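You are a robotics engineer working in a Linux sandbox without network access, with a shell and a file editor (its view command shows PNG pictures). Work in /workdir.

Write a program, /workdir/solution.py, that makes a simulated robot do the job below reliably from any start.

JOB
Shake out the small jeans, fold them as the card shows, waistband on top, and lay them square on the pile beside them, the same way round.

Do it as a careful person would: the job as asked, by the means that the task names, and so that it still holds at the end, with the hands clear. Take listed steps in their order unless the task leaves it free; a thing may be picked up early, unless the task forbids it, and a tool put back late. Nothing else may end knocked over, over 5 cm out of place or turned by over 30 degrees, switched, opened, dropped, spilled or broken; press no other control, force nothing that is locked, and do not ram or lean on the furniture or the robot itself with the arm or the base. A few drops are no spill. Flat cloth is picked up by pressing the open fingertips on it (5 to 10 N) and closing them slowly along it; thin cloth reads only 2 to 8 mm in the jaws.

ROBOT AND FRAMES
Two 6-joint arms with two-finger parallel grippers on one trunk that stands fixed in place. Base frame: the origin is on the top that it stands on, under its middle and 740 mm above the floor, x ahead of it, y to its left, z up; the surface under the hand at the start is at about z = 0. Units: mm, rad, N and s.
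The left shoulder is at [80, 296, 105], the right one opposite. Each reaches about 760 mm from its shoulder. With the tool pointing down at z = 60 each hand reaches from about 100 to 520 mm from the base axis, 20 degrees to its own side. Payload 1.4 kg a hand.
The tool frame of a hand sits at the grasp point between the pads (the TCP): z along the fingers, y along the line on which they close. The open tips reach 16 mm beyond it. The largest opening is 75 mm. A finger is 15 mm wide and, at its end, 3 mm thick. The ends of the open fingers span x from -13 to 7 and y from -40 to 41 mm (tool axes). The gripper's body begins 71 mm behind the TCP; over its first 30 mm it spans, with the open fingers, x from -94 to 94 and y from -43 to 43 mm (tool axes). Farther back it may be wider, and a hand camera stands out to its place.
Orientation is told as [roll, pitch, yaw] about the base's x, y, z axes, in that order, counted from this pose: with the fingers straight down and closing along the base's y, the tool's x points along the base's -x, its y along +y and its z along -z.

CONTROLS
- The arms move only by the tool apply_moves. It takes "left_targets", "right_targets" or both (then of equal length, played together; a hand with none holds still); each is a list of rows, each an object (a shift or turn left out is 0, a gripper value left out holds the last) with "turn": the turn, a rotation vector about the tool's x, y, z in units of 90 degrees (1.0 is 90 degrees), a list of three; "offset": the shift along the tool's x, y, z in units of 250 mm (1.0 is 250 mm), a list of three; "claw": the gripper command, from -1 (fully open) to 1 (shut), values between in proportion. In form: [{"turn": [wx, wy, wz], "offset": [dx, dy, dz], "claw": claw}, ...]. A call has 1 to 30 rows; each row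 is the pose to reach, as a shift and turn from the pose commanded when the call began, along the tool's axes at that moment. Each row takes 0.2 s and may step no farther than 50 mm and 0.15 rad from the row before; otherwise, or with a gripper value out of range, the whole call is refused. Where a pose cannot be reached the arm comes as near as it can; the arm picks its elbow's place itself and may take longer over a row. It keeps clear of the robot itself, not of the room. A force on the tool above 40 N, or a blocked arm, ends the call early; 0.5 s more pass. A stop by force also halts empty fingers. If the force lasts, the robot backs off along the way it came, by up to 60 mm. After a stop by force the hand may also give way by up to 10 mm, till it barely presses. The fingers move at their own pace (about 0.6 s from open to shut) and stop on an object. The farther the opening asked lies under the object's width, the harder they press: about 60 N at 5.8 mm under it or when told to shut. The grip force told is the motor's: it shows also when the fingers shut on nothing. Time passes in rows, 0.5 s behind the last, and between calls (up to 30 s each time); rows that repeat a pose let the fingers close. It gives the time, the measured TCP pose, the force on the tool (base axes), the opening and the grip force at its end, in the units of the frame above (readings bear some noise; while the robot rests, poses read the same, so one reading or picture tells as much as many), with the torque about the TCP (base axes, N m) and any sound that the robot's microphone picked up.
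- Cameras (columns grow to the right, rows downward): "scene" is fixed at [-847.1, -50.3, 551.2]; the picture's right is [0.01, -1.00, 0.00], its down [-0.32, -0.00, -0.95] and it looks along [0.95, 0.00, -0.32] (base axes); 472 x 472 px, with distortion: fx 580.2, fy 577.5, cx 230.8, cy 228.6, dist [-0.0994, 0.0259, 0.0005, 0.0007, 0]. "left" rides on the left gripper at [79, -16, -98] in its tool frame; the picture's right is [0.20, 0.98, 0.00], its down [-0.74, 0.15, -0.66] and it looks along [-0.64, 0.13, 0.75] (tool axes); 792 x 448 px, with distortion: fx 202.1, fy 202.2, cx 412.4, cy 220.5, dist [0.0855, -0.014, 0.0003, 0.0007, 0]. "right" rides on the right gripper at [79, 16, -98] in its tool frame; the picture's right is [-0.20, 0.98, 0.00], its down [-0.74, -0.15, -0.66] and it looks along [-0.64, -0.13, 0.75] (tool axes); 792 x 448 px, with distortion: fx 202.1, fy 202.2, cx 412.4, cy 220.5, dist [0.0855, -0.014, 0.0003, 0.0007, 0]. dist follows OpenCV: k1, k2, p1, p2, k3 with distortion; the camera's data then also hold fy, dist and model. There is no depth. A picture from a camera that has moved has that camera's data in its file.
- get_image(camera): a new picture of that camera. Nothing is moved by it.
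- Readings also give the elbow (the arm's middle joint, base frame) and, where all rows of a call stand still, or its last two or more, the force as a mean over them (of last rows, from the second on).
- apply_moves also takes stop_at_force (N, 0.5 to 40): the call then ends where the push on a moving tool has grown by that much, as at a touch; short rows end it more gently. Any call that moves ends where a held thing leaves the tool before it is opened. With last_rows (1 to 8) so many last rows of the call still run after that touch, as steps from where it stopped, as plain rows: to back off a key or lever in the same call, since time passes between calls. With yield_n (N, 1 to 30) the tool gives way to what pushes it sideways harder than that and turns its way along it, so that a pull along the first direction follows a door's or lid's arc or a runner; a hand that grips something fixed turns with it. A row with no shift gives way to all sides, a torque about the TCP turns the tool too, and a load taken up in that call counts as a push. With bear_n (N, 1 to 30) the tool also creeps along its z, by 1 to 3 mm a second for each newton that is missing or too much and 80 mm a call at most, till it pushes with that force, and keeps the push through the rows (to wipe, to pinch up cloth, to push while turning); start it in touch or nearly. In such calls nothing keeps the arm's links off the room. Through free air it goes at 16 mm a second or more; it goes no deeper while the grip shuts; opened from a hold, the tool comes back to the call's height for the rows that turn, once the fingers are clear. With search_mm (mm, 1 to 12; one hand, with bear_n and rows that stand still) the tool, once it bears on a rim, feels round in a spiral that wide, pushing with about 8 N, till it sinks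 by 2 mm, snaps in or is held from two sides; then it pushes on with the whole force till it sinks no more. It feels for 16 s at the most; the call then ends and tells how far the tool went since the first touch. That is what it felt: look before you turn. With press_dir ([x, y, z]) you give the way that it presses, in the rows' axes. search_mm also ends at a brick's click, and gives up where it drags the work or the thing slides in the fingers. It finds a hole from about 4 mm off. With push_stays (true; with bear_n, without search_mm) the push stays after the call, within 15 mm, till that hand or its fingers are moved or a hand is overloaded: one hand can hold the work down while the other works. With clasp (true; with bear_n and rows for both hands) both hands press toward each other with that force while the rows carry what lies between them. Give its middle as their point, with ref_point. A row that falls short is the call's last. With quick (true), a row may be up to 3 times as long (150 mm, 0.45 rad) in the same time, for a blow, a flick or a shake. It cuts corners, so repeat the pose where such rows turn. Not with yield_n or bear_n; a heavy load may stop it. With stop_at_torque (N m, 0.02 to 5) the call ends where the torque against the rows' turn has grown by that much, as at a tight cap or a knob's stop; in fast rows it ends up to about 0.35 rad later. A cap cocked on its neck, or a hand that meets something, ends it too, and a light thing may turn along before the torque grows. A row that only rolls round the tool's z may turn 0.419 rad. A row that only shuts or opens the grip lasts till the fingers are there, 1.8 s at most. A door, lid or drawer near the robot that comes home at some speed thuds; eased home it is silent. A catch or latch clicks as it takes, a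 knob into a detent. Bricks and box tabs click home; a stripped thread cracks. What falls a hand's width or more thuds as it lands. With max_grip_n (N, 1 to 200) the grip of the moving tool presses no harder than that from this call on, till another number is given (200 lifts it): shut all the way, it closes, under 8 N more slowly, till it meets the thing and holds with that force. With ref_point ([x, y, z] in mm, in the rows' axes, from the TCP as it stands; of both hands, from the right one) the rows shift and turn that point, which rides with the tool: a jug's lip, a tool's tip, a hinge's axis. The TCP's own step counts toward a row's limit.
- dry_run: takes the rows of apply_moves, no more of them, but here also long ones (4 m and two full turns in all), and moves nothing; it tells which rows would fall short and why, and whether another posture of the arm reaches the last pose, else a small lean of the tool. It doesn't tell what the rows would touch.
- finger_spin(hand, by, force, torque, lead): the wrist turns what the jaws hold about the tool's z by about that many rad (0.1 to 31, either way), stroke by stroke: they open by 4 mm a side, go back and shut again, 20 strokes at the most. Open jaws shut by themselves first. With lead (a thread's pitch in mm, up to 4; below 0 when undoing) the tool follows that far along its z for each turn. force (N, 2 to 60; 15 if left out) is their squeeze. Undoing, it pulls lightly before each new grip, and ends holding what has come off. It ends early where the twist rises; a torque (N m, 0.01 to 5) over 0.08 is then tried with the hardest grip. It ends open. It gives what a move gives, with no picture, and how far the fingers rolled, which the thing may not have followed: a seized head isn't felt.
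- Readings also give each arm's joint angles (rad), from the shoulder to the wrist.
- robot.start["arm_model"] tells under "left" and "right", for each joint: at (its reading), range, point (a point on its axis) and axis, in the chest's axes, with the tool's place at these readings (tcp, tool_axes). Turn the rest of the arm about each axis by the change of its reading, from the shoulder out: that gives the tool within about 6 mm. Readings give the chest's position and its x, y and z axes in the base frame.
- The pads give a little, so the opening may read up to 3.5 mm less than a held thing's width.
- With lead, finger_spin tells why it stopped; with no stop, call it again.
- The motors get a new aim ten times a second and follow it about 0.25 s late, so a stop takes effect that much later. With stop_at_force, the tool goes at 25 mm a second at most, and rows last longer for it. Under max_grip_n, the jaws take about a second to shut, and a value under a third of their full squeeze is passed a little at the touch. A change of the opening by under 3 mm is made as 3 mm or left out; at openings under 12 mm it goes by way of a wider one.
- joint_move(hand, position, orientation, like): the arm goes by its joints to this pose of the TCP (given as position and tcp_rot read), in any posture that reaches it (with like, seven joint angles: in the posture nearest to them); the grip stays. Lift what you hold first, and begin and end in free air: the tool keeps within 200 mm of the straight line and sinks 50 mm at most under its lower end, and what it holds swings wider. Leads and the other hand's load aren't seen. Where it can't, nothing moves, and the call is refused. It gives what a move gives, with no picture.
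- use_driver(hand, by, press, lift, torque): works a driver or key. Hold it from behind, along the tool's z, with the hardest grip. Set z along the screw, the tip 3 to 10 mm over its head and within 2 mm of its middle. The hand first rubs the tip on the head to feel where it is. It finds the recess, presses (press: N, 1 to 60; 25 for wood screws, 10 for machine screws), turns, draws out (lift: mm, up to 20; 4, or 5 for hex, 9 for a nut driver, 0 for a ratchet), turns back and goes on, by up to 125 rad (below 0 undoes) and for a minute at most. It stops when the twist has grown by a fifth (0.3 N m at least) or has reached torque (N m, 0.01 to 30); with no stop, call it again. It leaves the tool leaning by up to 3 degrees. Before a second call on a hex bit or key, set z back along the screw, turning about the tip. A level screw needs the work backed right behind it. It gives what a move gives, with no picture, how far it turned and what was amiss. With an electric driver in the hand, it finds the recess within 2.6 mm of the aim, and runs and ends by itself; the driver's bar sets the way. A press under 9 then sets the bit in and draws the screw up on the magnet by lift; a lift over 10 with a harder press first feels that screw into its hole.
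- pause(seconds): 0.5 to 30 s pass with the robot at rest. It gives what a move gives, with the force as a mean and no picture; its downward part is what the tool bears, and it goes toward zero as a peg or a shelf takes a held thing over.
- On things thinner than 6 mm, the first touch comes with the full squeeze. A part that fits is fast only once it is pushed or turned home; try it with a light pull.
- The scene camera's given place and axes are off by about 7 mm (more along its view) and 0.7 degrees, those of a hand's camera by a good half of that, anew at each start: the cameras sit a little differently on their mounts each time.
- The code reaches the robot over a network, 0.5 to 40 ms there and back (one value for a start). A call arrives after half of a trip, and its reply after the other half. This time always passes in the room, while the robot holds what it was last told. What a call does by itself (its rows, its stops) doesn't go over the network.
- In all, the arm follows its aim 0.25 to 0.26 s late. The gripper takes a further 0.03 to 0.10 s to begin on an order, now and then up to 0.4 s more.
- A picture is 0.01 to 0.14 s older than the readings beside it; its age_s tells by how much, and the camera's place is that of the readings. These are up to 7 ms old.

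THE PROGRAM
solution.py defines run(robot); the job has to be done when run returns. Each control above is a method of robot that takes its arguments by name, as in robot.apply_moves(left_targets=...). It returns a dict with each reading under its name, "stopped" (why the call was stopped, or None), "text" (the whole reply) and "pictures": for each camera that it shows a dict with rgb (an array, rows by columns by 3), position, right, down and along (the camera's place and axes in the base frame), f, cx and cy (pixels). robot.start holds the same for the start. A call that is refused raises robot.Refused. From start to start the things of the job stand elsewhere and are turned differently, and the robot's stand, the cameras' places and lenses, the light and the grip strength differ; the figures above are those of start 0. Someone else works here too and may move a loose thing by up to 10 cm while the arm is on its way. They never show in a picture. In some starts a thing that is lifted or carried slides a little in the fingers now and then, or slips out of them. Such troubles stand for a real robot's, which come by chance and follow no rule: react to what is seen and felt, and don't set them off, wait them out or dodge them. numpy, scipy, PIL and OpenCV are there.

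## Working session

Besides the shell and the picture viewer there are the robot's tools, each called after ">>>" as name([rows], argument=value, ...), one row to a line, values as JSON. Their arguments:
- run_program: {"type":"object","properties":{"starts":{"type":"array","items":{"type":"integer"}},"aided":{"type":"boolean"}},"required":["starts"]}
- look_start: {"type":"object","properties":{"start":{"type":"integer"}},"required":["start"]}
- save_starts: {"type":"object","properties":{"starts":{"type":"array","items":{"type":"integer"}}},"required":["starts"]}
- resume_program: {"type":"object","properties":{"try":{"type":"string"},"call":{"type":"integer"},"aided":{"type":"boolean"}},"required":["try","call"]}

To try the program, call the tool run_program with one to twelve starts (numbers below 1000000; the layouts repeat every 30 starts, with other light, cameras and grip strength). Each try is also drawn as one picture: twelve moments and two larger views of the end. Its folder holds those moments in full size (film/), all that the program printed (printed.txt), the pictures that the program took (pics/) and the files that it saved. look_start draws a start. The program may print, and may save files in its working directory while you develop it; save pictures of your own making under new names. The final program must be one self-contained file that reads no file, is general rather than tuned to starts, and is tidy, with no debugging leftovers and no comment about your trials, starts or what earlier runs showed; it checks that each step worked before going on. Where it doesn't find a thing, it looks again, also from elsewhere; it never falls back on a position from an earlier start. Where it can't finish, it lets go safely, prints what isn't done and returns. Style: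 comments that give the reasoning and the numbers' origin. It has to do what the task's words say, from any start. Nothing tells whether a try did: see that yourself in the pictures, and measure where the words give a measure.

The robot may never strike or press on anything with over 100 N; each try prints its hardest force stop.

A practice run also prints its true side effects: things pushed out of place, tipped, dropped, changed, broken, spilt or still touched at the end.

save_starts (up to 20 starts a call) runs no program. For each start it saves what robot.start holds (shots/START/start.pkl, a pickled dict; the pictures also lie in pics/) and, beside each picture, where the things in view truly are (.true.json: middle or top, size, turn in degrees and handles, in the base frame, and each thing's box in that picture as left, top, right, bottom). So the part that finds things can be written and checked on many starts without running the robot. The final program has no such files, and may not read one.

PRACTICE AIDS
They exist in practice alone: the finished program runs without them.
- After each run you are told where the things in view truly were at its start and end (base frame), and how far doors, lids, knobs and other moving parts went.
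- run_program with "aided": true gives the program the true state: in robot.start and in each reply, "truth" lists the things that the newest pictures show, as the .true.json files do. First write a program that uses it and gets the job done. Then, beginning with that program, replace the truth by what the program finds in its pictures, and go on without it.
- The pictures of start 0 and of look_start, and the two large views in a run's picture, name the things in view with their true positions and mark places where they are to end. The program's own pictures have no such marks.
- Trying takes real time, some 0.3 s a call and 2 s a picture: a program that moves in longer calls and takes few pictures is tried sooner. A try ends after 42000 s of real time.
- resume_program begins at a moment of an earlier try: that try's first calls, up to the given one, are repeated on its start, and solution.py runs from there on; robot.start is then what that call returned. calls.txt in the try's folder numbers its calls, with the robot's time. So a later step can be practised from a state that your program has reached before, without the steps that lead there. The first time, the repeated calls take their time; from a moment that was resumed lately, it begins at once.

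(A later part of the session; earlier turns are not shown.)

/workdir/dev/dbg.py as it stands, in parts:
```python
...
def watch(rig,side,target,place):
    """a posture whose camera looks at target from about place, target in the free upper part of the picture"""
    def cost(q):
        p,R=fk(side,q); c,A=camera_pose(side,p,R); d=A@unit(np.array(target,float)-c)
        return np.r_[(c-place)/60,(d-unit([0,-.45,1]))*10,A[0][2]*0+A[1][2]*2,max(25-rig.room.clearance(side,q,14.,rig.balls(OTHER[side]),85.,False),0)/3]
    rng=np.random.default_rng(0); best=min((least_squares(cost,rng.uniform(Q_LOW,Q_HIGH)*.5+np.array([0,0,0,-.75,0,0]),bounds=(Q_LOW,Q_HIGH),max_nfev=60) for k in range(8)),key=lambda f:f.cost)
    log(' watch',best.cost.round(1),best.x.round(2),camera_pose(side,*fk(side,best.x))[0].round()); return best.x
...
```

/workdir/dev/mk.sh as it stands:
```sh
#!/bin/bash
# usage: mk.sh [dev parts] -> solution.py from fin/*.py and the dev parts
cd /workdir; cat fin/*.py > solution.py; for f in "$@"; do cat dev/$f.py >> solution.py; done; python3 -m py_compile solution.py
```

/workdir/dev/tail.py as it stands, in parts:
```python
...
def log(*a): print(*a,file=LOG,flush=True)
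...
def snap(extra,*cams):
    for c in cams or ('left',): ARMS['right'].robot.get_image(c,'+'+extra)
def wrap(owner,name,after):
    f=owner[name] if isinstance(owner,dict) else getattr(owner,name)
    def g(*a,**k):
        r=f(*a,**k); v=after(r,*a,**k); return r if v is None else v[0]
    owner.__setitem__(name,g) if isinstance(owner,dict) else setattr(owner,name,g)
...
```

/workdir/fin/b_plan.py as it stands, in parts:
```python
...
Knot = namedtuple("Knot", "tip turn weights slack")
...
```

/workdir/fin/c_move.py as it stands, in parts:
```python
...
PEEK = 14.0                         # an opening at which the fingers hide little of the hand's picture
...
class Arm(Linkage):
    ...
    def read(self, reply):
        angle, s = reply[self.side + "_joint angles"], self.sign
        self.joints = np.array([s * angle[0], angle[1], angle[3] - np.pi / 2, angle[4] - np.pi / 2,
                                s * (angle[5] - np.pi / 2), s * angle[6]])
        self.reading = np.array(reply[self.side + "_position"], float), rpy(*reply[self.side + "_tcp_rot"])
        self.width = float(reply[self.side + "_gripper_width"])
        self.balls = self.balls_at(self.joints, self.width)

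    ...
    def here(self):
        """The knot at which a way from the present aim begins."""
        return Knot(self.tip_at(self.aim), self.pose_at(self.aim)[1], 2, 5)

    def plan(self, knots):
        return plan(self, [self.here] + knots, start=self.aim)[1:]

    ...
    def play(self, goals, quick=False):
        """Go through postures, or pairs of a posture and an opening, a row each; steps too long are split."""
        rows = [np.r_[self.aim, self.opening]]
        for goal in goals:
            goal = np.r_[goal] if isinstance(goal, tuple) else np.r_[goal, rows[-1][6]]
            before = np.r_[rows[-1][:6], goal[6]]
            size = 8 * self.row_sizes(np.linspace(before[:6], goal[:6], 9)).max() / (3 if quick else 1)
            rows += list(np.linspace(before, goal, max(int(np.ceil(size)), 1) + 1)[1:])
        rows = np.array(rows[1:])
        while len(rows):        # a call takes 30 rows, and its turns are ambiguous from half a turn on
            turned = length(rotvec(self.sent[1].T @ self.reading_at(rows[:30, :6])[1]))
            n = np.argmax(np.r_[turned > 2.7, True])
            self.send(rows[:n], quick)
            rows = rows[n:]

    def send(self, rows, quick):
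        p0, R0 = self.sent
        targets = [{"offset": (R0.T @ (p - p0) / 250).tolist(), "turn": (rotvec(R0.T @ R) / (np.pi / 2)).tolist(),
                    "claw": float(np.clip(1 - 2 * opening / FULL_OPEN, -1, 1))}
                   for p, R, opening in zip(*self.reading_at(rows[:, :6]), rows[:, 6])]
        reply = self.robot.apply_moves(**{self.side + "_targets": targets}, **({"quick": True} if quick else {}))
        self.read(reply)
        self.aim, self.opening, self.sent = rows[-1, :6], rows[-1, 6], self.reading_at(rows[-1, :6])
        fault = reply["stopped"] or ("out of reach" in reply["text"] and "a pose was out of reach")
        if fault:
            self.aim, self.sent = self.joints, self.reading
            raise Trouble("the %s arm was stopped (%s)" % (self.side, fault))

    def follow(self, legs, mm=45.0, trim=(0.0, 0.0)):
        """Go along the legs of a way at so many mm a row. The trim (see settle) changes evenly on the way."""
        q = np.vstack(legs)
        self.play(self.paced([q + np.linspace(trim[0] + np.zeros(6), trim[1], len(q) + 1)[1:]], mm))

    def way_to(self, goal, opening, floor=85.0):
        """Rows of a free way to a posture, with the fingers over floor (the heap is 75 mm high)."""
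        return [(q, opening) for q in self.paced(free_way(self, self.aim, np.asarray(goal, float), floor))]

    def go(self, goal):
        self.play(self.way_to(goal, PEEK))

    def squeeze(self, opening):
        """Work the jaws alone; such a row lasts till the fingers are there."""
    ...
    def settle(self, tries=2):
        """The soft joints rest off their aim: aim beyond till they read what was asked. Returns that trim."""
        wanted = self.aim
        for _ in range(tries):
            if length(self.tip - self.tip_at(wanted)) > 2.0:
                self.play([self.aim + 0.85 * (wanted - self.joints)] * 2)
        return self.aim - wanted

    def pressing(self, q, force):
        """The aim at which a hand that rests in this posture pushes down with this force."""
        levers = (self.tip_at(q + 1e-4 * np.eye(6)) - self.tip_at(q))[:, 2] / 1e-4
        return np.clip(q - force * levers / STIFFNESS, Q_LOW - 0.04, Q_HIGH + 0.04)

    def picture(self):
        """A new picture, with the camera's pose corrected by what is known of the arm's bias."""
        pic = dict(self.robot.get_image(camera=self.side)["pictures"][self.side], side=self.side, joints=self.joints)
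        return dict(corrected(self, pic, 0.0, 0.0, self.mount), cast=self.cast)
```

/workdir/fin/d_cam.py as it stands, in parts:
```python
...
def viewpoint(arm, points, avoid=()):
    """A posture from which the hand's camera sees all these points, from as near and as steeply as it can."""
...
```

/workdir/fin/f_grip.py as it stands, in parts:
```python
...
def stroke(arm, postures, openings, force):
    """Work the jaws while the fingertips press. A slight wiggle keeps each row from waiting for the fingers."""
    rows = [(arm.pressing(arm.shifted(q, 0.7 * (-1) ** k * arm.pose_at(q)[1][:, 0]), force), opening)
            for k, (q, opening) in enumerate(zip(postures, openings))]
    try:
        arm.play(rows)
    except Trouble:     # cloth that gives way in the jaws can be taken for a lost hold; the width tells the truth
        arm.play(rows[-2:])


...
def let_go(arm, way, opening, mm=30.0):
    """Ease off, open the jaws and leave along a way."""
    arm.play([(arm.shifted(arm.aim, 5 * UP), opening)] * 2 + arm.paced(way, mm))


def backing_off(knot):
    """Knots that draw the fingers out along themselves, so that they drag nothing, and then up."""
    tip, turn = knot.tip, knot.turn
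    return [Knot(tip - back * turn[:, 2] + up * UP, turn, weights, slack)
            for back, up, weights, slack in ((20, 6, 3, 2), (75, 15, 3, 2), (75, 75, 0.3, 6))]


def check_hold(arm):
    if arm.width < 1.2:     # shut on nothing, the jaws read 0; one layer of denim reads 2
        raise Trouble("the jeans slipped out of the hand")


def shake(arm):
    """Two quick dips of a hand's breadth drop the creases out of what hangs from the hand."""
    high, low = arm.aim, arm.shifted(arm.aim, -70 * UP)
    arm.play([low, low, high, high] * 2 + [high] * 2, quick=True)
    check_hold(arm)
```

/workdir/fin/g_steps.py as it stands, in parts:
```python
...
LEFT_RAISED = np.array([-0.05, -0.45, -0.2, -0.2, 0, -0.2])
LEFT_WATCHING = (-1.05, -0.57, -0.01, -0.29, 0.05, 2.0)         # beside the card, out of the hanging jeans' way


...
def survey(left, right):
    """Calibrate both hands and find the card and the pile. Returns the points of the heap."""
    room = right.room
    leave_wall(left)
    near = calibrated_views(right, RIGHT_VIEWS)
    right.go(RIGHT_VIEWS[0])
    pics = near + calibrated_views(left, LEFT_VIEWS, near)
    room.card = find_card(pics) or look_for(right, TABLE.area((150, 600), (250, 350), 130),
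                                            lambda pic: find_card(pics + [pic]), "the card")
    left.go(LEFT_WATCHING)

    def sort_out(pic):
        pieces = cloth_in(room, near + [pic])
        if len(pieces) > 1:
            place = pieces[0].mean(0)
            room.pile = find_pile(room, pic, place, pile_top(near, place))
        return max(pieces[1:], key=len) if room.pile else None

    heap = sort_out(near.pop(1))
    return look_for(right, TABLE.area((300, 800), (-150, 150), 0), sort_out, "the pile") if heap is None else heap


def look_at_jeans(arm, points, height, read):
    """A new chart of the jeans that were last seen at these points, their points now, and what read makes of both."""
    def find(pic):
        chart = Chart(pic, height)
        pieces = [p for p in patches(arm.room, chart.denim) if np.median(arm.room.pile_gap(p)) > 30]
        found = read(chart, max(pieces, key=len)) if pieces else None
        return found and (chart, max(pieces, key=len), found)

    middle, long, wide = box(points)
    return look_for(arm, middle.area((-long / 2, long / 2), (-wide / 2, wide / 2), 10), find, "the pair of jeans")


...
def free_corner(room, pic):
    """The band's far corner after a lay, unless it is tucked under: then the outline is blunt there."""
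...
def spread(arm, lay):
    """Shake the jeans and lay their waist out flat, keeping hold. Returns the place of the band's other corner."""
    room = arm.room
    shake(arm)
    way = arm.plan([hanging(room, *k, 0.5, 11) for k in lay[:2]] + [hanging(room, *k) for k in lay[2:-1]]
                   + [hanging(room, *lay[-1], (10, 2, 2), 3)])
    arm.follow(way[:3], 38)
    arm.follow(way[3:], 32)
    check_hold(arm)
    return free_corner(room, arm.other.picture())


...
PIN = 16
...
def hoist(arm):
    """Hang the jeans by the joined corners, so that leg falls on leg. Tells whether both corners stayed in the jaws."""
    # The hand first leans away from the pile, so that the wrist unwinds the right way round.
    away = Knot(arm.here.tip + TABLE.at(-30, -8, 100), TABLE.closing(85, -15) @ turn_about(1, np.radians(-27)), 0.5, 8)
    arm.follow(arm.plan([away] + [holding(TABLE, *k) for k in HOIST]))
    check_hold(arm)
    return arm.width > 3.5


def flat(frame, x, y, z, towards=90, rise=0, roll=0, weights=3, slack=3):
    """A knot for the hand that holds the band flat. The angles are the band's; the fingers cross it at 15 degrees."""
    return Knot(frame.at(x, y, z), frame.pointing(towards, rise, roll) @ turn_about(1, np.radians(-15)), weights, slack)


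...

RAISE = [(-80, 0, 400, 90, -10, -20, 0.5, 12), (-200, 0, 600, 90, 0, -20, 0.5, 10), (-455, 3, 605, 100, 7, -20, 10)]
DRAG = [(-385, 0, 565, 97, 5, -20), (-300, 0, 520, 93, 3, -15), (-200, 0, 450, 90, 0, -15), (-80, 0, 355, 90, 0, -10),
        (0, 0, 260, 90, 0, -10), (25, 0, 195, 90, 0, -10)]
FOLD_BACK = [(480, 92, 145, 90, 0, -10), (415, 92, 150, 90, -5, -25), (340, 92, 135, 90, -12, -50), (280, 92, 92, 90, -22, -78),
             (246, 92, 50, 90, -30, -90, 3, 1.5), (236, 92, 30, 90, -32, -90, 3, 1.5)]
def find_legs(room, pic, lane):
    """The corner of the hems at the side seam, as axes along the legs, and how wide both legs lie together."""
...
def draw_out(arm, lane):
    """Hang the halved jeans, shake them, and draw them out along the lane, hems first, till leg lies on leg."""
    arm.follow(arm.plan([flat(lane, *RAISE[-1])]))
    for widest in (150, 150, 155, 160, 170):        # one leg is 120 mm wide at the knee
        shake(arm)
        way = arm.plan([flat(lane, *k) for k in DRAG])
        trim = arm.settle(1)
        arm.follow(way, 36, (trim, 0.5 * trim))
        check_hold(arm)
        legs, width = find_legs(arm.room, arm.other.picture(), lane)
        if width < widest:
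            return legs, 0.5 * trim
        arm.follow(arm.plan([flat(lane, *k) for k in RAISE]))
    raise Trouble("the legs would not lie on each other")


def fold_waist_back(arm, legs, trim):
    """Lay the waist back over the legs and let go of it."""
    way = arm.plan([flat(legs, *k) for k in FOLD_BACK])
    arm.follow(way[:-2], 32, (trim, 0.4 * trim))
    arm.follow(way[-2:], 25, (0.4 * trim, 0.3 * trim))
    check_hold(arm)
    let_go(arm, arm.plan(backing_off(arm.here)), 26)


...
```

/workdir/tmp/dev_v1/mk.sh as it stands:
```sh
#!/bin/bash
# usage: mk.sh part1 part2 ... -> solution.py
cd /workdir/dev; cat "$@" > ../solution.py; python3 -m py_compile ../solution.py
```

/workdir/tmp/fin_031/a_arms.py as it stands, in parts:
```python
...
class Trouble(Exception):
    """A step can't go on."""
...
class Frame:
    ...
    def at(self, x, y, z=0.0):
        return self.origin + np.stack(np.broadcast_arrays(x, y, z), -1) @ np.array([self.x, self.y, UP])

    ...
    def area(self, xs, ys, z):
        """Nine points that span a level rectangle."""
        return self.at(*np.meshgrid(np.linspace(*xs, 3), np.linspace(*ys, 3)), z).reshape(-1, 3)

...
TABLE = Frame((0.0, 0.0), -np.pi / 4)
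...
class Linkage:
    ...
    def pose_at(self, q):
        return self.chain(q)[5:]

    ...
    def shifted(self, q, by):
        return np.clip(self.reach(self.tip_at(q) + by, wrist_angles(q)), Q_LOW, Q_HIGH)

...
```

View /workdir/tmp/a.png

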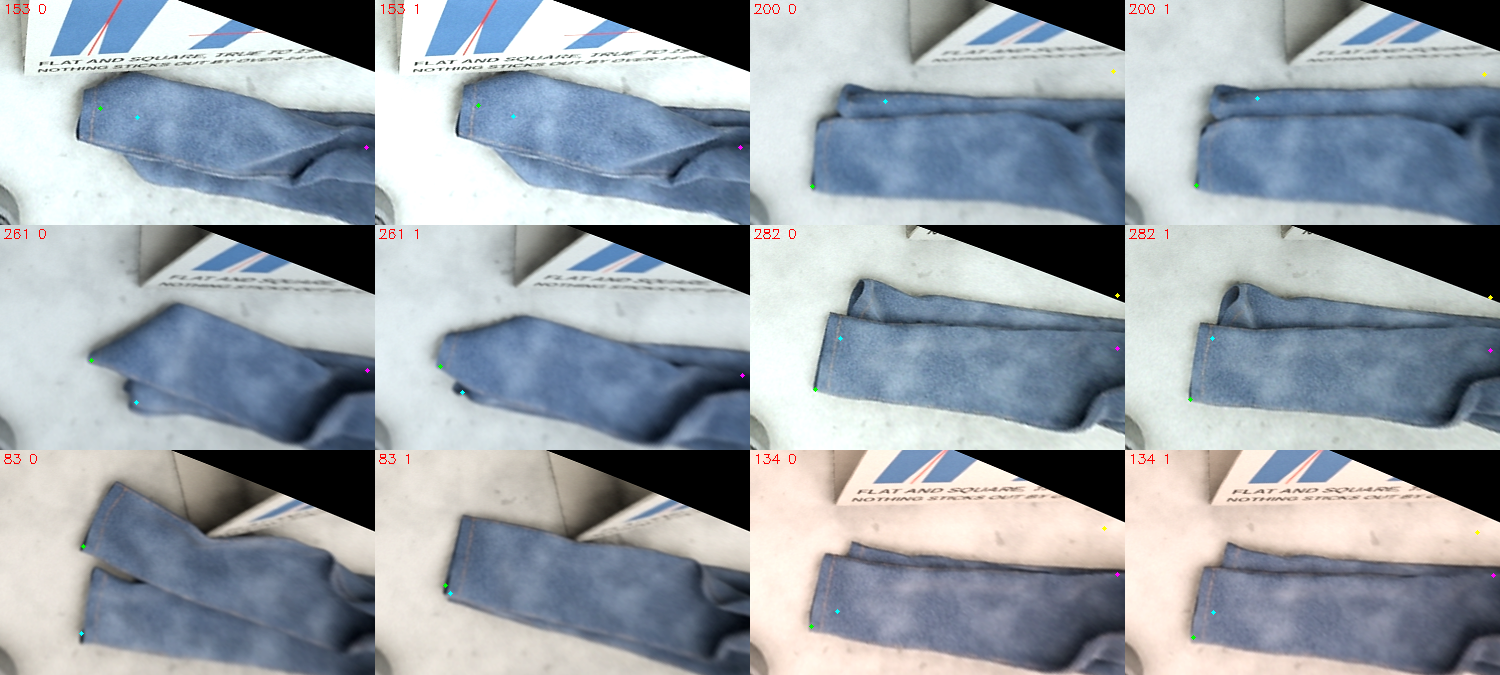

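```bash
cd /workdir; cp -r fin tmp/fin_034; head -32 fin/a_arms.py; python3 - <<'E'
import re
p='fin/c_move.py'; s=open(p).read()
s=s.replace('''            self.send(rows[:n], quick)
            rows = rows[n:]

    def send(self, rows, quick):
''','''            if not self.send(rows[:n], quick):
                reached = abs(rows[:n] - np.r_[self.joints, self.width]) @ np.r_[np.ones(6), 0.01]
                return self.play([(row[:6], row[6]) for row in rows[reached.argmin():]], quick)
            rows = rows[n:]

    def send(self, rows, quick):
        """One call. Tells whether it ran to its end."""
''')
s=s.replace('''            raise Trouble("the %s arm was stopped (%s)" % (self.side, fault))
''','''            # Cloth that merely gives way in the jaws counts as lost too; their width tells the truth afterwards.
            if "held thing left" not in fault:
                raise Trouble("the %s arm was stopped (%s)" % (self.side, fault))
        return not fault
''')
open(p,'w').write(s)
p='fin/f_grip.py'; s=open(p).read()
s=s.replace('''    rows = [(arm.pressing(arm.shifted(q, 0.7 * (-1) ** k * arm.pose_at(q)[1][:, 0]), force), opening)
            for k, (q, opening) in enumerate(zip(postures, openings))]
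    try:
        arm.play(rows)
    except Trouble:     # cloth that gives way in the jaws can be taken for a lost hold; the width tells the truth
        arm.play(rows[-2:])
''','''    arm.play([(arm.pressing(arm.shifted(q, 0.7 * (-1) ** k * arm.pose_at(q)[1][:, 0]), force), opening)
              for k, (q, opening) in enumerate(zip(postures, openings))])
''')
open(p,'w').write(s)
p='fin/g_steps.py'; s=open(p).read()
s=s.replace('''LEFT_WATCHING = (-1.05, -0.57, -0.01, -0.29, 0.05, 2.0)         # beside the card, out of the hanging jeans' way
''','''LEFT_WATCHING = (-1.05, -0.57, -0.01, -0.29, 0.05, 2.0)         # beside the card, looking along its foot
LEFT_ASIDE = (-0.67, -0.93, 0.1, -0.17, 0.05, 2.0)              # 11 cm farther off, out of the hanging jeans' way
''')
s=s.replace('''    away = Knot(arm.here.tip + TABLE.at(-30, -8, 100)''','''    arm.other.go(LEFT_ASIDE)
    away = Knot(arm.here.tip + TABLE.at(-30, -8, 100)''').replace('''    # The hand first leans away from the pile, so that the wrist unwinds the right way round.
    arm.other.go(LEFT_ASIDE)
''','''    arm.other.go(LEFT_ASIDE)
    # The hand first leans away from the pile, so that the wrist unwinds the right way round.
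''')
s=s.replace('''    left.go(LEFT_WATCHING)
    check_hold(right)''','''    left.go(LEFT_ASIDE)
    check_hold(right)''')
s=s.replace('''    check_hold(arm)
    return free_corner(room, arm.other.picture())''','''    check_hold(arm)
    return free_corner(room, watch(arm.other))''')
s=s.replace('''def look_at_jeans(''','''def watch(left):
    """A picture of the working place, from the left hand."""
    left.go(LEFT_WATCHING)
    return left.picture()


def look_at_jeans(''')
s=s.replace("(-200, 0, 600, 90, 0, -20, 0.5, 10), (-455, 3, 605, 100, 7, -20, 10)]","(-200, 0, 620, 90, 5, -20, 0.5, 10), (-455, 3, 655, 90, 9, -20, 10)]")
s=s.replace("DRAG = [(-385, 0, 565, 97, 5, -20), (-300, 0, 520, 93, 3, -15),","DRAG = [(-440, 0, 610, 90, 7, -20), (-385, 0, 565, 90, 5, -20), (-300, 0, 520, 90, 3, -15),")
s=s.replace('''        legs, width = find_legs(arm.room, arm.other.picture(), lane)
        if width < widest:
            return legs, 0.5 * trim
''','''        legs, width = find_legs(arm.room, watch(arm.other), lane)
        if width < widest:
            return legs, 0.5 * trim
        arm.other.go(LEFT_ASIDE)
''')
s=re.sub(r"FOLD_BACK = .*?\]\n",'''FOLD_BACK = [(480, 92, 145, 90, 0, -10), (415, 100, 150, 90, -5, -25), (340, 115, 135, 90, -12, -50), (280, 128, 100, 90, -20, -78),
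             (256, 122, 72, 90, -24, -90, 3, 1.5), (242, 102, 46, 90, -28, -90, 3, 1.5), (236, 75, 28, 90, -32, -90, 3, 1.5)]
''',s,flags=re.S,count=1)
s=s.replace("arm.follow(way[:-2], 32, (trim, 0.4 * trim))\n    arm.follow(way[-2:], 25,","arm.follow(way[:4], 32, (trim, 0.4 * trim))\n    arm.follow(way[4:], 25,")
open(p,'w').write(s)
p='fin/c_move.py'; s=open(p).read()
s=s.replace('''    def go(self, goal):
        self.play(self.way_to(goal, PEEK))
''','''    def go(self, goal):
        if not np.allclose(self.aim, goal):
            self.play(self.way_to(goal, PEEK))
''')
open(p,'w').write(s)
E
cat > dev/x8.py <<'E'


NIP=22; PIN=19; STATE['cycle']=0
wrap(Arm,'squeeze',lambda r,a,w:(log('SQ',a.side,w,a.width),snap('sq','left') if w in (26,45) else None)[3:] or None)
AZ=[75,90,105]
LAND=[[(280,128,100,90,-20,-78),(256,122,72,90,-24,-90,3,1.5),(242,102,46,90,-28,-90,3,1.5),(236,75,28,90,-32,-90,3,1.5)],
      [(280,135,100,90,-20,-78),(252,135,74,90,-24,-90,3,1.5),(242,95,54,90,-28,-90,3,1.5),(238,55,36,90,-32,-90,3,1.5),(236,70,26,90,-32,-90,3,1.5)],
      [(280,112,100,90,-15,-78),(256,108,70,90,-20,-90,3,1.5),(242,90,46,90,-28,-90,3,1.5),(236,68,28,90,-32,-90,3,1.5)]]
def setup(c):
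    az=AZ[(N+c)%3]; k=(N//3+c)%3; log('PAR az',az,'land',k)
    RAISE[-1]=(-455,3,655,az,9,-20,10); DRAG[:3]=[(-440,0,610,az,7,-20),(-385,0,565,az,5,-20),(-300,0,520,(az+90)/2,3,-15)]; FOLD_BACK[3:]=LAND[k]
_draw_out=draw_out
def draw_out(arm,lane):
    for c in range(2):
        setup(c); arm.follow(arm.plan([flat(lane,*k) for k in (RAISE[1:] if c else RAISE[-1:])])); shake(arm)
        way=arm.plan([flat(lane,*k) for k in DRAG]); trim=arm.settle(1); arm.follow(way,36,(trim,.5*trim))
        legs,width=find_legs(arm.room,watch(arm.other),lane)
        if legs is not None: fold_waist_back(arm,legs,.5*trim,False)
        arm.other.go(LEFT_ASIDE)
    setup(2); arm.follow(arm.plan([flat(lane,*RAISE[1])]))
    return _draw_out(arm,lane)
def fold_waist_back(arm,legs,trim,free=True):
    way=arm.plan([flat(legs,*k) for k in FOLD_BACK])
    arm.follow(way[:4],32,(trim,.4*trim)); arm.follow(way[4:],25,(.4*trim,.3*trim)); check_hold(arm)
    if free: let_go(arm,arm.plan(backing_off(arm.here)),26)
def after_run():
    a=ARMS['right']; p=a.room.pile; v=viewpoint(a,p.middle.area((-150,150),(-125,125),100)); a.play(a.way_to(v,PEEK,150.)); a.picture(); snap('side'); log('END',REC[-1]['truth'])
E
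dev/mk.sh tail x8; cat dev/dry.sh; C=170 dev/dry.sh 153 83 2>&1 | tail -50
```

```text
"""Shake out the small jeans, fold them leg on leg and in three, and lay them on their pile.

The right hand does the work and the left hand's camera watches. Gravity does the smoothing:
  1. Look round, calibrate both hands on the table's mottling, find the card, the pile and the heap.
  2. Turn back the leg that covers the waistband, take the band's corner, hang the jeans and shake them.
  3. Lay them so that the band's other corner lies free, bring the held one onto it, and grip both.
  4. Hang them again, now leg on leg, draw them out on the table and lay the waist back over the legs.
  5. Pinch the band and the legs under it, lift, and lay the packet on the pile; the hems fold under.
Lengths are in mm, forces in N, and angles in rad unless a name or comment says degrees.
"""
from collections import namedtuple

import cv2
import numpy as np
from scipy import ndimage
from scipy.linalg import block_diag
from scipy.optimize import least_squares
from scipy.spatial.transform import Rotation


class Trouble(Exception):
    """A step can't go on."""


# ------------------------------------------------------------------ geometry
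UP = np.array([0.0, 0.0, 1.0])
TOOL_DOWN = np.diag([-1.0, 1.0, -1.0])
HALF_TURN = np.diag([-1.0, -1.0, 1.0])      # the jaws grip the same when rolled by half a turn


def turn_about(axis, angle):
    """Rotation matrices about a base axis (0, 1, 2) for an array of angles."""
#!/bin/bash
# dry.sh s1 s2 : kinematic dry runs
cd /workdir; for s in "$@"; do python3 dev/fake.py $s & done; wait
for s in "$@"; do echo "== $s"; grep -v "  move\|^PIC\|^HELD\|^SEE\|^CAL" tmp/fake_start$s/log.txt | cut -c1-${C:-300}; grep "  move" tmp/fake_start$s/log.txt | tail -1; grep -o "cpu [0-9.]*" tmp/fake_start$s/log.txt | awk '{s+=$2} END {print "cpu",s}'; done
    leave_wall(left)
    ~~~~~~~~~~^^^^^^
  File "/workdir/solution.py", line 914, in leave_wall
    left.follow([np.clip(out, Q_LOW, Q_HIGH), LEFT_RAISED])
    ~~~~~~~~~~~^^^^^^^^^^^^^^^^^^^^^^^^^^^^^^^^^^^^^^^^^^^^
  File "/workdir/solution.py", line 1315, in g
    r=f(*a,**k); v=after(r,*a,**k); return r if v is None else v[0]
  File "/workdir/solution.py", line 445, in follow
    self.play(self.paced([q + np.linspace(trim[0] + np.zeros(6), trim[1], len(q) + 1)[1:]], mm))
    ~~~~~~~~~^^^^^^^^^^^^^^^^^^^^^^^^^^^^^^^^^^^^^^^^^^^^^^^^^^^^^^^^^^^^^^^^^^^^^^^^^^^^^^^^^^^
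  File "/workdir/solution.py", line 422, in play
    return self.play([(row[:6], row[6]) for row in rows[reached.argmin():]], quick)
           ~~~~~~~~~^^^^^^^^^^^^^^^^^^^^^^^^^^^^^^^^^^^^^^^^^^^^^^^^^^^^^^^^^^^^^^^
  File "/workdir/solution.py", line 422, in play
    return self.play([(row[:6], row[6]) for row in rows[reached.argmin():]], quick)
           ~~~~~~~~~^^^^^^^^^^^^^^^^^^^^^^^^^^^^^^^^^^^^^^^^^^^^^^^^^^^^^^^^^^^^^^^
  File "/workdir/solution.py", line 422, in play
    return self.play([(row[:6], row[6]) for row in rows[reached.argmin():]], quick)
           ~~~~~~~~~^^^^^^^^^^^^^^^^^^^^^^^^^^^^^^^^^^^^^^^^^^^^^^^^^^^^^^^^^^^^^^^
  [Previous line repeated 981 more times]
  File "/workdir/solution.py", line 420, in play
    if not self.send(rows[:n], quick):
           ~~~~~~~~~^^^^^^^^^^^^^^^^^
  File "/workdir/solution.py", line 1321, in send
    try: _send(a,rows,quick)
         ~~~~~^^^^^^^^^^^^^^
  File "/workdir/solution.py", line 431, in send
    reply = self.robot.apply_moves(**{self.side + "_targets": targets}, **({"quick": True} if quick else {}))
  File "/workdir/solution.py", line 1304, in apply_moves
    cpu=time.process_time()-STATE['cpu']; r=s.r.apply_moves(**k); STATE.update(last=r,cpu=time.process_time(),used=cpu); return r
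                                            ~~~~~~~~~~~~~~~^^^^^
  File "/workdir/dev/fake.py", line 25, in apply_moves
    assert np.linalg.norm(p-pp)<=50*k3 and np.linalg.norm(G['rotvec'](RR.T@R))<=.15*k3,(i,np.linalg.norm(p-pp),np.linalg.norm(G['rotvec'](RR.T@R)))
                                                          ~~~~~~~~~~~^^^^^^^^
  File "/workdir/solution.py", line 48, in rotvec
    return Rotation.from_matrix(R).as_rotvec()
           ~~~~~~~~~~~~~~~~~~~~^^^
  File "scipy/spatial/transform/_rotation.pyx", line 1151, in scipy.spatial.transform._rotation.Rotation.from_matrix
    if not (np.all(np.isfinite(atol)) and np.all(np.isfinite(rtol))):
            ~~~~~~^^^^^^^^^^^^^^^^^^^
    return _wrapreduction_any_all(a, np.logical_and, 'all', axis, out,
                                  keepdims=keepdims, where=where)
    return reduction(axis=axis, out=out, **passkwargs)
RecursionError: maximum recursion depth exceeded

  move survey l 1 t 690.2 cpu 0.0 wall 1 tip [5, 401, 337] err [0, 0, 0] F [0, 0, 0] w 75.0 
cpu 0
```

```bash
cd /workdir; sed -i 's/    try: _send(a,rows,quick)/    try: return _send(a,rows,quick)/' dev/tail.py; dev/mk.sh tail x8; C=200 dev/dry.sh 153 83 2>&1 | grep -v "plan peel\|plan take\|plan join\|plan spread" | tail -60
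```

```text
== 153
  plan hoist gap [53] tip [0, 0, 0, 0, 0] turn ['3/2/3', '9/10/12', '8/12/11', '1/1/1', '5/10/11']
  plan grip_flat gap [112] tip [0, 0, 0] turn ['2/4/3', '6/7/9', '2/10/10']
  plan grip_flat gap [21] tip [0, 0, 0, 0, 0, 0] turn ['1/1/2', '1/0/1', '1/0/1', '3/0/3', '0/1/1', '2/1/2']
SQ left 0 7.0
  plan grip_flat gap [67] tip [0, 0, 0, 0] turn ['4/9/9', '3/3/4', '1/0/1', '2/1/2']
SQ right 26 26.0
SQ right 46 46.0
SQ right 0 7.0
SQ left 45 45.0
  plan grip_flat gap [17] tip [0, 0] turn ['1/1/1', '4/21/21']
PAR az 105 land 1
  plan draw_out gap [102] tip [0, 0] turn ['3/1/3', '5/1/5']
  plan draw_out gap [34] tip [0, 0, 0, 0, 0, 0, 0, 0] turn ['2/1/2', '2/2/3', '1/1/1', '1/1/1', '2/1/2', '2/2/2', '5/2/5', '7/2/8']
  plan fold_waist_back gap [16] tip [0, 0, 0, 0, 0, 0, 0, 0, 0] turn ['1/1/1', '14/9/16', '8/1/8', '1/1/1', '2/2/2', '4/3/2', '2/2/2', '3/4/2', '2/3/3']
PAR az 75 land 2
  plan draw_out gap [36] tip [0, 0, 0] turn ['2/3/2', '9/17/14', '2/4/4']
  plan draw_out gap [34] tip [0, 0, 0, 0, 0, 0, 0, 0] turn ['3/2/3', '1/5/5', '2/5/5', '2/1/2', '2/3/4', '2/2/3', '5/2/5', '7/2/8']
  plan fold_waist_back gap [16] tip [0, 0, 0, 0, 0, 0, 0, 0] turn ['1/1/0', '13/9/16', '7/1/7', '1/1/1', '1/2/1', '4/4/2', '3/1/2', '4/3/3']
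PAR az 90 land 0
  plan draw_out gap [37] tip [0, 0] turn ['3/3/1', '12/9/8']
  plan draw_out gap [48] tip [0, 0] turn ['3/5/5', '2/2/3']
  plan draw_out gap [34] tip [0, 0, 0, 0, 0, 0, 0, 0] turn ['3/2/2', '1/3/3', '2/4/3', '1/1/1', '2/1/2', '2/2/3', '5/2/5', '7/2/8']
  plan fold_waist_back gap [16] tip [0, 0, 0, 0, 0, 0, 0, 0] turn ['1/1/1', '14/9/16', '8/1/7', '1/0/1', '2/3/2', '3/3/2', '2/1/2', '3/3/3']
  plan fold_waist_back gap [20] tip [0, 0, 0, 0] turn ['1/4/4', '2/6/5', '11/10/9', '12/9/8']
  plan lay_on_pile.pinch gap [19] tip [0, 0, 0, 0, 0, 0, 0, 0, 0, 0, 0, 0, 0, 0, 0, 0, 0] turn ['4/0/4', '0/0/0', '0/0/0', '1/0/1', '1/1/1', '3/3/3', '1/6/6', '11/2/11', '8/4/9', '2/1/1', '3/1/3', '5/
END {'name': 'small jeans', 'centre': [235.0, -140.0, 19.0], 'corners': [[75.0, -53.0, 20.0], [274.0, -428.0, 10.0], [368.0, -383.0, 9.0], [280.0, -20.0, 30.0]], 'top_z': 74.0, 'own_corners': [[274.0,
  move after_run r 15 t 182.8 cpu 0.2 wall 24 tip [635, 96, 412] err [0, 0, 0] F [1, -1, 0] w 14.0 
cpu 23.6
== 83
  plan hoist gap [53] tip [0, 0, 0, 0, 0] turn ['3/2/3', '9/10/12', '8/12/11', '1/1/1', '5/10/11']
  plan grip_flat gap [112] tip [0, 0, 0] turn ['2/4/3', '6/7/9', '2/10/10']
  plan grip_flat gap [59] tip [0, 0, 0, 0, 0, 0] turn ['1/1/2', '1/0/1', '1/0/1', '3/1/3', '0/1/1', '2/1/2']
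SQ left 0 7.0
  plan grip_flat gap [67] tip [0, 0, 0, 0] turn ['4/9/9', '3/3/4', '1/0/1', '2/1/2']
SQ right 26 26.0
SQ right 46 46.0
SQ right 0 7.0
SQ left 45 45.0
  plan grip_flat gap [17] tip [0, 0] turn ['1/1/1', '4/21/21']
PAR az 105 land 0
  plan draw_out gap [102] tip [0, 0] turn ['3/1/3', '5/1/5']
  plan draw_out gap [32] tip [0, 0, 0, 0, 0, 0, 0, 0] turn ['2/1/2', '2/2/3', '1/1/1', '1/1/1', '2/1/2', '2/2/2', '4/2/5', '7/2/7']
  plan fold_waist_back gap [16] tip [0, 0, 0, 0, 0, 0, 0, 0] turn ['1/1/1', '13/10/16', '7/1/7', '1/0/1', '1/3/3', '3/4/2', '2/1/2', '3/2/2']
PAR az 75 land 1
  plan draw_out gap [36] tip [0, 0, 0] turn ['3/3/2', '9/17/14', '2/4/4']
  plan draw_out gap [32] tip [0, 0, 0, 0, 0, 0, 0, 0] turn ['3/2/3', '1/5/5', '2/5/5', '2/1/2', '2/3/4', '2/2/3', '4/2/5', '7/2/7']
  plan fold_waist_back gap [16] tip [0, 0, 0, 0, 0, 0, 0, 0, 0] turn ['1/1/1', '13/10/16', '7/1/7', '1/1/1', '2/2/2', '4/3/2', '2/1/2', '3/3/1', '1/2/3']
PAR az 90 land 2
  plan draw_out gap [35] tip [0, 0] turn ['3/3/2', '12/9/8']
  plan draw_out gap [51] tip [0, 0] turn ['3/5/5', '2/2/3']
  plan draw_out gap [32] tip [0, 0, 0, 0, 0, 0, 0, 0] turn ['3/2/2', '1/3/3', '2/4/3', '1/1/1', '2/1/2', '2/2/3', '4/2/5', '7/2/7']
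  plan fold_waist_back gap [16] tip [0, 0, 0, 0, 0, 0, 0, 0] turn ['2/1/2', '13/10/17', '7/2/8', '1/1/1', '2/2/1', '4/4/1', '2/2/2', '3/4/3']
  plan fold_waist_back gap [19] tip [0, 0, 0, 0] turn ['1/3/4', '1/5/5', '9/9/8', '9/8/7']
  plan lay_on_pile.pinch gap [20] tip [0, 0, 0, 0, 0, 0, 0, 0, 0, 0, 0, 0, 0, 0, 0, 0, 0] turn ['4/0/4', '0/0/0', '0/0/0', '1/0/1', '1/1/1', '3/3/3', '1/6/6', '11/2/11', '9/4/9', '1/1/1', '2/1/2', '5/
END {'name': 'small jeans', 'centre': [217.0, -116.0, 19.0], 'corners': [[83.0, 8.0, 20.0], [184.0, -405.0, 10.0], [287.0, -384.0, 9.0], [290.0, -11.0, 30.0]], 'top_z': 74.0, 'own_corners': [[184.0, -
  move after_run r 15 t 186.4 cpu 0.2 wall 24 tip [635, 96, 412] err [0, 0, 0] F [1, -1, 0] w 14.0 
cpu 23.8
```

>>> run_program(starts=[27,32,83,105,134,153,200,210,261,282,305,352], aided=true)

```text
start 27: the program ran to its end; ended at 99 s after 71 calls; force stops 0; side effects: kid jeans is still touched; picture: runs/035_start27/film.png
truly, at the start (base frame, mm): small jeans middle [196.0, -109.0, 19.0], its own corners (two of the hem, then the upper outer ends) [[179.0, -400.0, 10.0], [289.0, -143.0, 5.0], [277.0, -147.0, 8.0], [190.0, -67.0, 2.0]], the middle of its top edge [274.0, -51.0, 3.0], 39% lying open; folded small jeans middle [494.0, -481.0, 64.0], turned -45.0 degrees; folded small jeans middle [484.0, -484.0, 39.0], turned -44.0 degrees; folded small jeans middle [495.0, -481.0, 13.0], turned -46.0 degrees; jeans folding card middle [436.0, 13.0, 133.0], turned -57.0 degrees
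truly, at the end (base frame, mm): small jeans middle [263.0, -173.0, 18.0], its own corners (two of the hem, then the upper outer ends) [[111.0, -105.0, 8.0], [170.0, 73.0, 3.0], [417.0, -315.0, 52.0], [417.0, -314.0, 43.0]], the middle of its top edge [351.0, -376.0, 20.0], 39% lying open; folded small jeans middle [495.0, -480.0, 64.0], turned -47.0 degrees; folded small jeans middle [485.0, -483.0, 39.0], turned -44.0 degrees; folded small jeans middle [496.0, -480.0, 13.0], turned -47.0 degrees; jeans folding card middle [436.0, 13.0, 133.0], turned -57.0 degrees
crash <run_path>.Trouble: the left arm was stopped (a pose was out of reach)

start 32: the program ran to its end; ended at 97 s after 70 calls; force stops 0; side effects: kid jeans is still touched; picture: runs/035_start32/film.png
truly, at the start (base frame, mm): small jeans middle [198.0, -84.0, 19.0], its own corners (two of the hem, then the upper outer ends) [[123.0, -365.0, 10.0], [282.0, -135.0, 5.0], [270.0, -137.0, 8.0], [200.0, -41.0, 2.0]], the middle of its top edge [286.0, -42.0, 3.0], 39% lying open; folded small jeans middle [494.0, -481.0, 64.0], turned -45.0 degrees; folded small jeans middle [484.0, -484.0, 39.0], turned -44.0 degrees; folded small jeans middle [495.0, -481.0, 13.0], turned -46.0 degrees; jeans folding card middle [465.0, 30.0, 133.0], turned -46.0 degrees
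truly, at the end (base frame, mm): small jeans middle [267.0, -182.0, 19.0], its own corners (two of the hem, then the upper outer ends) [[105.0, -98.0, 9.0], [179.0, 66.0, 14.0], [400.0, -336.0, 54.0], [405.0, -338.0, 49.0]], the middle of its top edge [328.0, -377.0, 45.0], 36% lying open; folded small jeans middle [496.0, -481.0, 64.0], turned -47.0 degrees; folded small jeans middle [486.0, -483.0, 39.0], turned -44.0 degrees; folded small jeans middle [497.0, -480.0, 13.0], turned -47.0 degrees; jeans folding card middle [465.0, 30.0, 133.0], turned -46.0 degrees
crash <run_path>.Trouble: the left arm was stopped (a pose was out of reach)

start 83: the program ran to its end; ended at 116 s after 78 calls; force stops 0; side effects: kid jeans is still touched; picture: runs/035_start83/film.png
truly, at the start (base frame, mm): small jeans middle [217.0, -116.0, 19.0], its own corners (two of the hem, then the upper outer ends) [[184.0, -405.0, 10.0], [308.0, -154.0, 5.0], [296.0, -157.0, 8.0], [213.0, -73.0, 2.0]], the middle of its top edge [298.0, -62.0, 3.0], 39% lying open; folded small jeans middle [494.0, -481.0, 64.0], turned -45.0 degrees; folded small jeans middle [484.0, -484.0, 39.0], turned -44.0 degrees; jeans folding card middle [556.0, -111.0, 133.0], turned -32.0 degrees; folded small jeans middle [495.0, -481.0, 13.0], turned -46.0 degrees
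truly, at the end (base frame, mm): small jeans middle [150.0, 32.0, 80.0], its own corners (two of the hem, then the upper outer ends) [[119.0, 28.0, 3.0], [171.0, 64.0, 1.0], [172.0, 2.0, 314.0], [168.0, 5.0, 303.0]], the middle of its top edge [191.0, 84.0, 248.0], 19% lying open; jeans folding card middle [558.0, -109.0, 133.0], turned -33.0 degrees
crash <run_path>.Trouble: the left arm was stopped (a pose was out of reach)

start 105: the program ran to its end; ended at 97 s after 69 calls; force stops 0; side effects: kid jeans is still touched; picture: runs/035_start105/film.png
truly, at the start (base frame, mm): small jeans middle [214.0, -73.0, 19.0], its own corners (two of the hem, then the upper outer ends) [[195.0, -364.0, 10.0], [306.0, -107.0, 5.0], [295.0, -111.0, 8.0], [208.0, -31.0, 2.0]], the middle of its top edge [292.0, -16.0, 3.0], 39% lying open; folded small jeans middle [494.0, -481.0, 64.0], turned -45.0 degrees; folded small jeans middle [484.0, -484.0, 39.0], turned -44.0 degrees; folded small jeans middle [495.0, -481.0, 13.0], turned -46.0 degrees; jeans folding card middle [425.0, 17.0, 133.0], turned -55.0 degrees
truly, at the end (base frame, mm): small jeans middle [266.0, -161.0, 17.0], its own corners (two of the hem, then the upper outer ends) [[119.0, -103.0, 9.0], [179.0, 94.0, 24.0], [395.0, -320.0, 53.0], [389.0, -321.0, 32.0]], the middle of its top edge [325.0, -373.0, 22.0], 38% lying open; folded small jeans middle [496.0, -481.0, 64.0], turned -46.0 degrees; folded small jeans middle [487.0, -482.0, 39.0], turned -45.0 degrees; folded small jeans middle [498.0, -480.0, 13.0], turned -47.0 degrees; jeans folding card middle [435.0, 25.0, 133.0], turned -55.0 degrees
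crash <run_path>.Trouble: the left arm was stopped (a pose was out of reach)

start 134: the program ran to its end; ended at 204 s after 133 calls; force stops 0; side effects: kid jeans is still touched; picture: runs/035_start134/film.png
truly, at the start (base frame, mm): small jeans middle [220.0, -109.0, 19.0], its own corners (two of the hem, then the upper outer ends) [[117.0, -382.0, 10.0], [299.0, -169.0, 5.0], [286.0, -169.0, 8.0], [226.0, -67.0, 2.0]], the middle of its top edge [311.0, -77.0, 3.0], 39% lying open; folded small jeans middle [494.0, -481.0, 64.0], turned -45.0 degrees; folded small jeans middle [484.0, -484.0, 39.0], turned -44.0 degrees; folded small jeans middle [495.0, -481.0, 13.0], turned -46.0 degrees; jeans folding card middle [475.0, -13.0, 133.0], turned -44.0 degrees
truly, at the end (base frame, mm): small jeans middle [354.0, -148.0, 15.0], its own corners (two of the hem, then the upper outer ends) [[225.0, 8.0, 2.0], [208.0, -38.0, 9.0], [290.0, -130.0, 56.0], [273.0, -133.0, 52.0]], the middle of its top edge [354.0, -60.0, 19.0], 37% lying open; jeans folding card middle [475.0, -13.0, 133.0], turned -44.0 degrees; folded small jeans middle [494.0, -480.0, 64.0], turned -46.0 degrees; folded small jeans middle [485.0, -483.0, 39.0], turned -44.0 degrees; folded small jeans middle [496.0, -480.0, 13.0], turned -47.0 degrees
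crash <run_path>.Trouble: the left arm was stopped (a pose was out of reach)

start 153: the program ran to its end; ended at 233 s after 167 calls; force stops 0; side effects: none; picture: runs/035_start153/film.png
truly, at the start (base frame, mm): small jeans middle [235.0, -140.0, 19.0], its own corners (two of the hem, then the upper outer ends) [[274.0, -428.0, 10.0], [332.0, -155.0, 5.0], [322.0, -161.0, 8.0], [221.0, -99.0, 2.0]], the middle of its top edge [300.0, -68.0, 3.0], 39% lying open; folded small jeans middle [494.0, -481.0, 64.0], turned -45.0 degrees; folded small jeans middle [484.0, -484.0, 39.0], turned -44.0 degrees; folded small jeans middle [495.0, -481.0, 13.0], turned -46.0 degrees; jeans folding card middle [386.0, 21.0, 133.0], turned -43.0 degrees
truly, at the end (base frame, mm): small jeans middle [492.0, -478.0, 97.0], its own corners (two of the hem, then the upper outer ends) [[446.0, -468.0, 83.0], [457.0, -485.0, 80.0], [553.0, -386.0, 105.0], [478.0, -415.0, 101.0]], the middle of its top edge [563.0, -475.0, 93.0], 21% lying open; folded small jeans middle [494.0, -481.0, 64.0], turned -45.0 degrees; folded small jeans middle [485.0, -483.0, 39.0], turned -44.0 degrees; jeans folding card middle [394.0, 31.0, 133.0], turned -41.0 degrees; folded small jeans middle [496.0, -481.0, 13.0], turned -46.0 degrees

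start 200: the program ran to its end; ended at 181 s after 120 calls; force stops 0; side effects: kid jeans is still touched; picture: runs/035_start200/film.png
truly, at the start (base frame, mm): small jeans middle [297.0, -219.0, 19.0], its own corners (two of the hem, then the upper outer ends) [[271.0, -509.0, 10.0], [389.0, -256.0, 5.0], [377.0, -259.0, 8.0], [292.0, -177.0, 2.0]], the middle of its top edge [377.0, -164.0, 3.0], 39% lying open; jeans folding card middle [536.0, -94.0, 133.0], turned -43.0 degrees; folded small jeans middle [529.0, -516.0, 64.0], turned -45.0 degrees; folded small jeans middle [520.0, -519.0, 39.0], turned -44.0 degrees; folded small jeans middle [531.0, -516.0, 13.0], turned -46.0 degrees
truly, at the end (base frame, mm): small jeans middle [137.0, -1.0, 347.0], its own corners (two of the hem, then the upper outer ends) [[61.0, 27.0, 49.0], [59.0, -27.0, 35.0], [170.0, -28.0, 643.0], [182.0, -29.0, 649.0]], the middle of its top edge [231.0, -23.0, 577.0], 9% lying open
crash <run_path>.Trouble: the corners of the waistband could not be joined

start 210: the program ran to its end; ended at 235 s after 166 calls; force stops 0; side effects: none; picture: runs/035_start210/film.png
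truly, at the start (base frame, mm): small jeans middle [211.0, -97.0, 19.0], its own corners (two of the hem, then the upper outer ends) [[241.0, -387.0, 9.0], [308.0, -116.0, 5.0], [297.0, -121.0, 8.0], [198.0, -57.0, 2.0]], the middle of its top edge [279.0, -27.0, 3.0], 39% lying open; folded small jeans middle [459.0, -445.0, 64.0], turned -45.0 degrees; folded small jeans middle [449.0, -448.0, 39.0], turned -44.0 degrees; folded small jeans middle [460.0, -445.0, 13.0], turned -46.0 degrees; jeans folding card middle [509.0, -61.0, 133.0], turned -51.0 degrees
truly, at the end (base frame, mm): small jeans middle [467.0, -441.0, 96.0], its own corners (two of the hem, then the upper outer ends) [[407.0, -415.0, 85.0], [480.0, -470.0, 80.0], [525.0, -347.0, 121.0], [506.0, -346.0, 107.0]], the middle of its top edge [576.0, -437.0, 119.0], 23% lying open; folded small jeans middle [459.0, -445.0, 64.0], turned -45.0 degrees; folded small jeans middle [449.0, -448.0, 39.0], turned -44.0 degrees; folded small jeans middle [460.0, -445.0, 13.0], turned -46.0 degrees; jeans folding card middle [509.0, -61.0, 133.0], turned -51.0 degrees

start 261: the program ran to its end; ended at 249 s after 169 calls; force stops 0; side effects: none; picture: runs/035_start261/film.png
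truly, at the start (base frame, mm): small jeans middle [201.0, -65.0, 19.0], its own corners (two of the hem, then the upper outer ends) [[181.0, -355.0, 9.0], [293.0, -100.0, 5.0], [282.0, -103.0, 8.0], [196.0, -22.0, 2.0]], the middle of its top edge [280.0, -8.0, 4.0], 39% lying open; folded small jeans middle [494.0, -481.0, 64.0], turned -45.0 degrees; jeans folding card middle [505.0, -97.0, 133.0], turned -45.0 degrees; folded small jeans middle [484.0, -484.0, 39.0], turned -44.0 degrees; folded small jeans middle [495.0, -481.0, 13.0], turned -46.0 degrees
truly, at the end (base frame, mm): small jeans middle [497.0, -478.0, 93.0], its own corners (two of the hem, then the upper outer ends) [[430.0, -459.0, 83.0], [437.0, -497.0, 78.0], [531.0, -375.0, 127.0], [529.0, -381.0, 106.0]], the middle of its top edge [619.0, -443.0, 108.0], 22% lying open; folded small jeans middle [494.0, -481.0, 64.0], turned -45.0 degrees; folded small jeans middle [484.0, -484.0, 39.0], turned -44.0 degrees; folded small jeans middle [495.0, -481.0, 13.0], turned -46.0 degrees; jeans folding card middle [515.0, -89.0, 133.0], turned -47.0 degrees

start 282: the program ran to its end; ended at 246 s after 165 calls; force stops 0; side effects: none; picture: runs/035_start282/film.png
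truly, at the start (base frame, mm): small jeans middle [217.0, -128.0, 19.0], its own corners (two of the hem, then the upper outer ends) [[225.0, -419.0, 10.0], [312.0, -153.0, 5.0], [301.0, -158.0, 8.0], [207.0, -86.0, 2.0]], the middle of its top edge [290.0, -63.0, 3.0], 39% lying open; folded small jeans middle [529.0, -516.0, 64.0], turned -45.0 degrees; folded small jeans middle [520.0, -519.0, 39.0], turned -44.0 degrees; folded small jeans middle [531.0, -516.0, 13.0], turned -46.0 degrees; jeans folding card middle [578.0, -46.0, 133.0], turned -45.0 degrees
truly, at the end (base frame, mm): small jeans middle [538.0, -505.0, 95.0], its own corners (two of the hem, then the upper outer ends) [[485.0, -505.0, 78.0], [494.0, -513.0, 81.0], [572.0, -394.0, 125.0], [564.0, -407.0, 106.0]], the middle of its top edge [653.0, -469.0, 117.0], 20% lying open; folded small jeans middle [529.0, -516.0, 64.0], turned -45.0 degrees; folded small jeans middle [520.0, -519.0, 39.0], turned -44.0 degrees; folded small jeans middle [531.0, -516.0, 13.0], turned -46.0 degrees

start 305: the program ran to its end; ended at 157 s after 113 calls; force stops 0; side effects: kid jeans is still touched; picture: runs/035_start305/film.png
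truly, at the start (base frame, mm): small jeans middle [214.0, -103.0, 19.0], its own corners (two of the hem, then the upper outer ends) [[251.0, -392.0, 10.0], [312.0, -119.0, 5.0], [301.0, -125.0, 8.0], [200.0, -63.0, 2.0]], the middle of its top edge [280.0, -31.0, 3.0], 39% lying open; folded small jeans middle [494.0, -481.0, 64.0], turned -45.0 degrees; folded small jeans middle [484.0, -484.0, 39.0], turned -44.0 degrees; folded small jeans middle [495.0, -481.0, 13.0], turned -46.0 degrees; jeans folding card middle [491.0, -3.0, 133.0], turned -49.0 degrees
truly, at the end (base frame, mm): small jeans middle [311.0, -208.0, 19.0], its own corners (two of the hem, then the upper outer ends) [[137.0, -40.0, 8.0], [197.0, -96.0, 9.0], [250.0, -182.0, 66.0], [256.0, -185.0, 49.0]], the middle of its top edge [339.0, -131.0, 25.0], 32% lying open; jeans folding card middle [491.0, -3.0, 133.0], turned -49.0 degrees; folded small jeans middle [485.0, -483.0, 39.0], turned -44.0 degrees; folded small jeans middle [494.0, -481.0, 64.0], turned -45.0 degrees; folded small jeans middle [496.0, -481.0, 13.0], turned -46.0 degrees
crash <run_path>.Trouble: the left arm was stopped (a pose was out of reach)

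start 352: the program ran to its end; ended at 152 s after 103 calls; force stops 0; side effects: kid jeans is still touched; picture: runs/035_start352/film.png
truly, at the start (base frame, mm): small jeans middle [228.0, -111.0, 19.0], its own corners (two of the hem, then the upper outer ends) [[234.0, -402.0, 10.0], [323.0, -138.0, 5.0], [312.0, -142.0, 8.0], [219.0, -70.0, 2.0]], the middle of its top edge [301.0, -47.0, 3.0], 39% lying open; folded small jeans middle [494.0, -481.0, 64.0], turned -45.0 degrees; folded small jeans middle [484.0, -484.0, 39.0], turned -44.0 degrees; jeans folding card middle [532.0, -91.0, 133.0], turned -49.0 degrees; folded small jeans middle [495.0, -481.0, 13.0], turned -46.0 degrees
truly, at the end (base frame, mm): small jeans middle [362.0, -207.0, 57.0], its own corners (two of the hem, then the upper outer ends) [[108.0, -49.0, 8.0], [219.0, -58.0, 4.0], [455.0, -309.0, 248.0], [461.0, -287.0, 250.0]], the middle of its top edge [518.0, -237.0, 217.0], 36% lying open; folded small jeans middle [494.0, -481.0, 64.0], turned -47.0 degrees; jeans folding card middle [532.0, -91.0, 133.0], turned -49.0 degrees; folded small jeans middle [485.0, -483.0, 39.0], turned -44.0 degrees; folded small jeans middle [496.0, -481.0, 13.0], turned -47.0 degrees
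crash <run_path>.Trouble: the left arm was stopped (a pose was out of reach)
```

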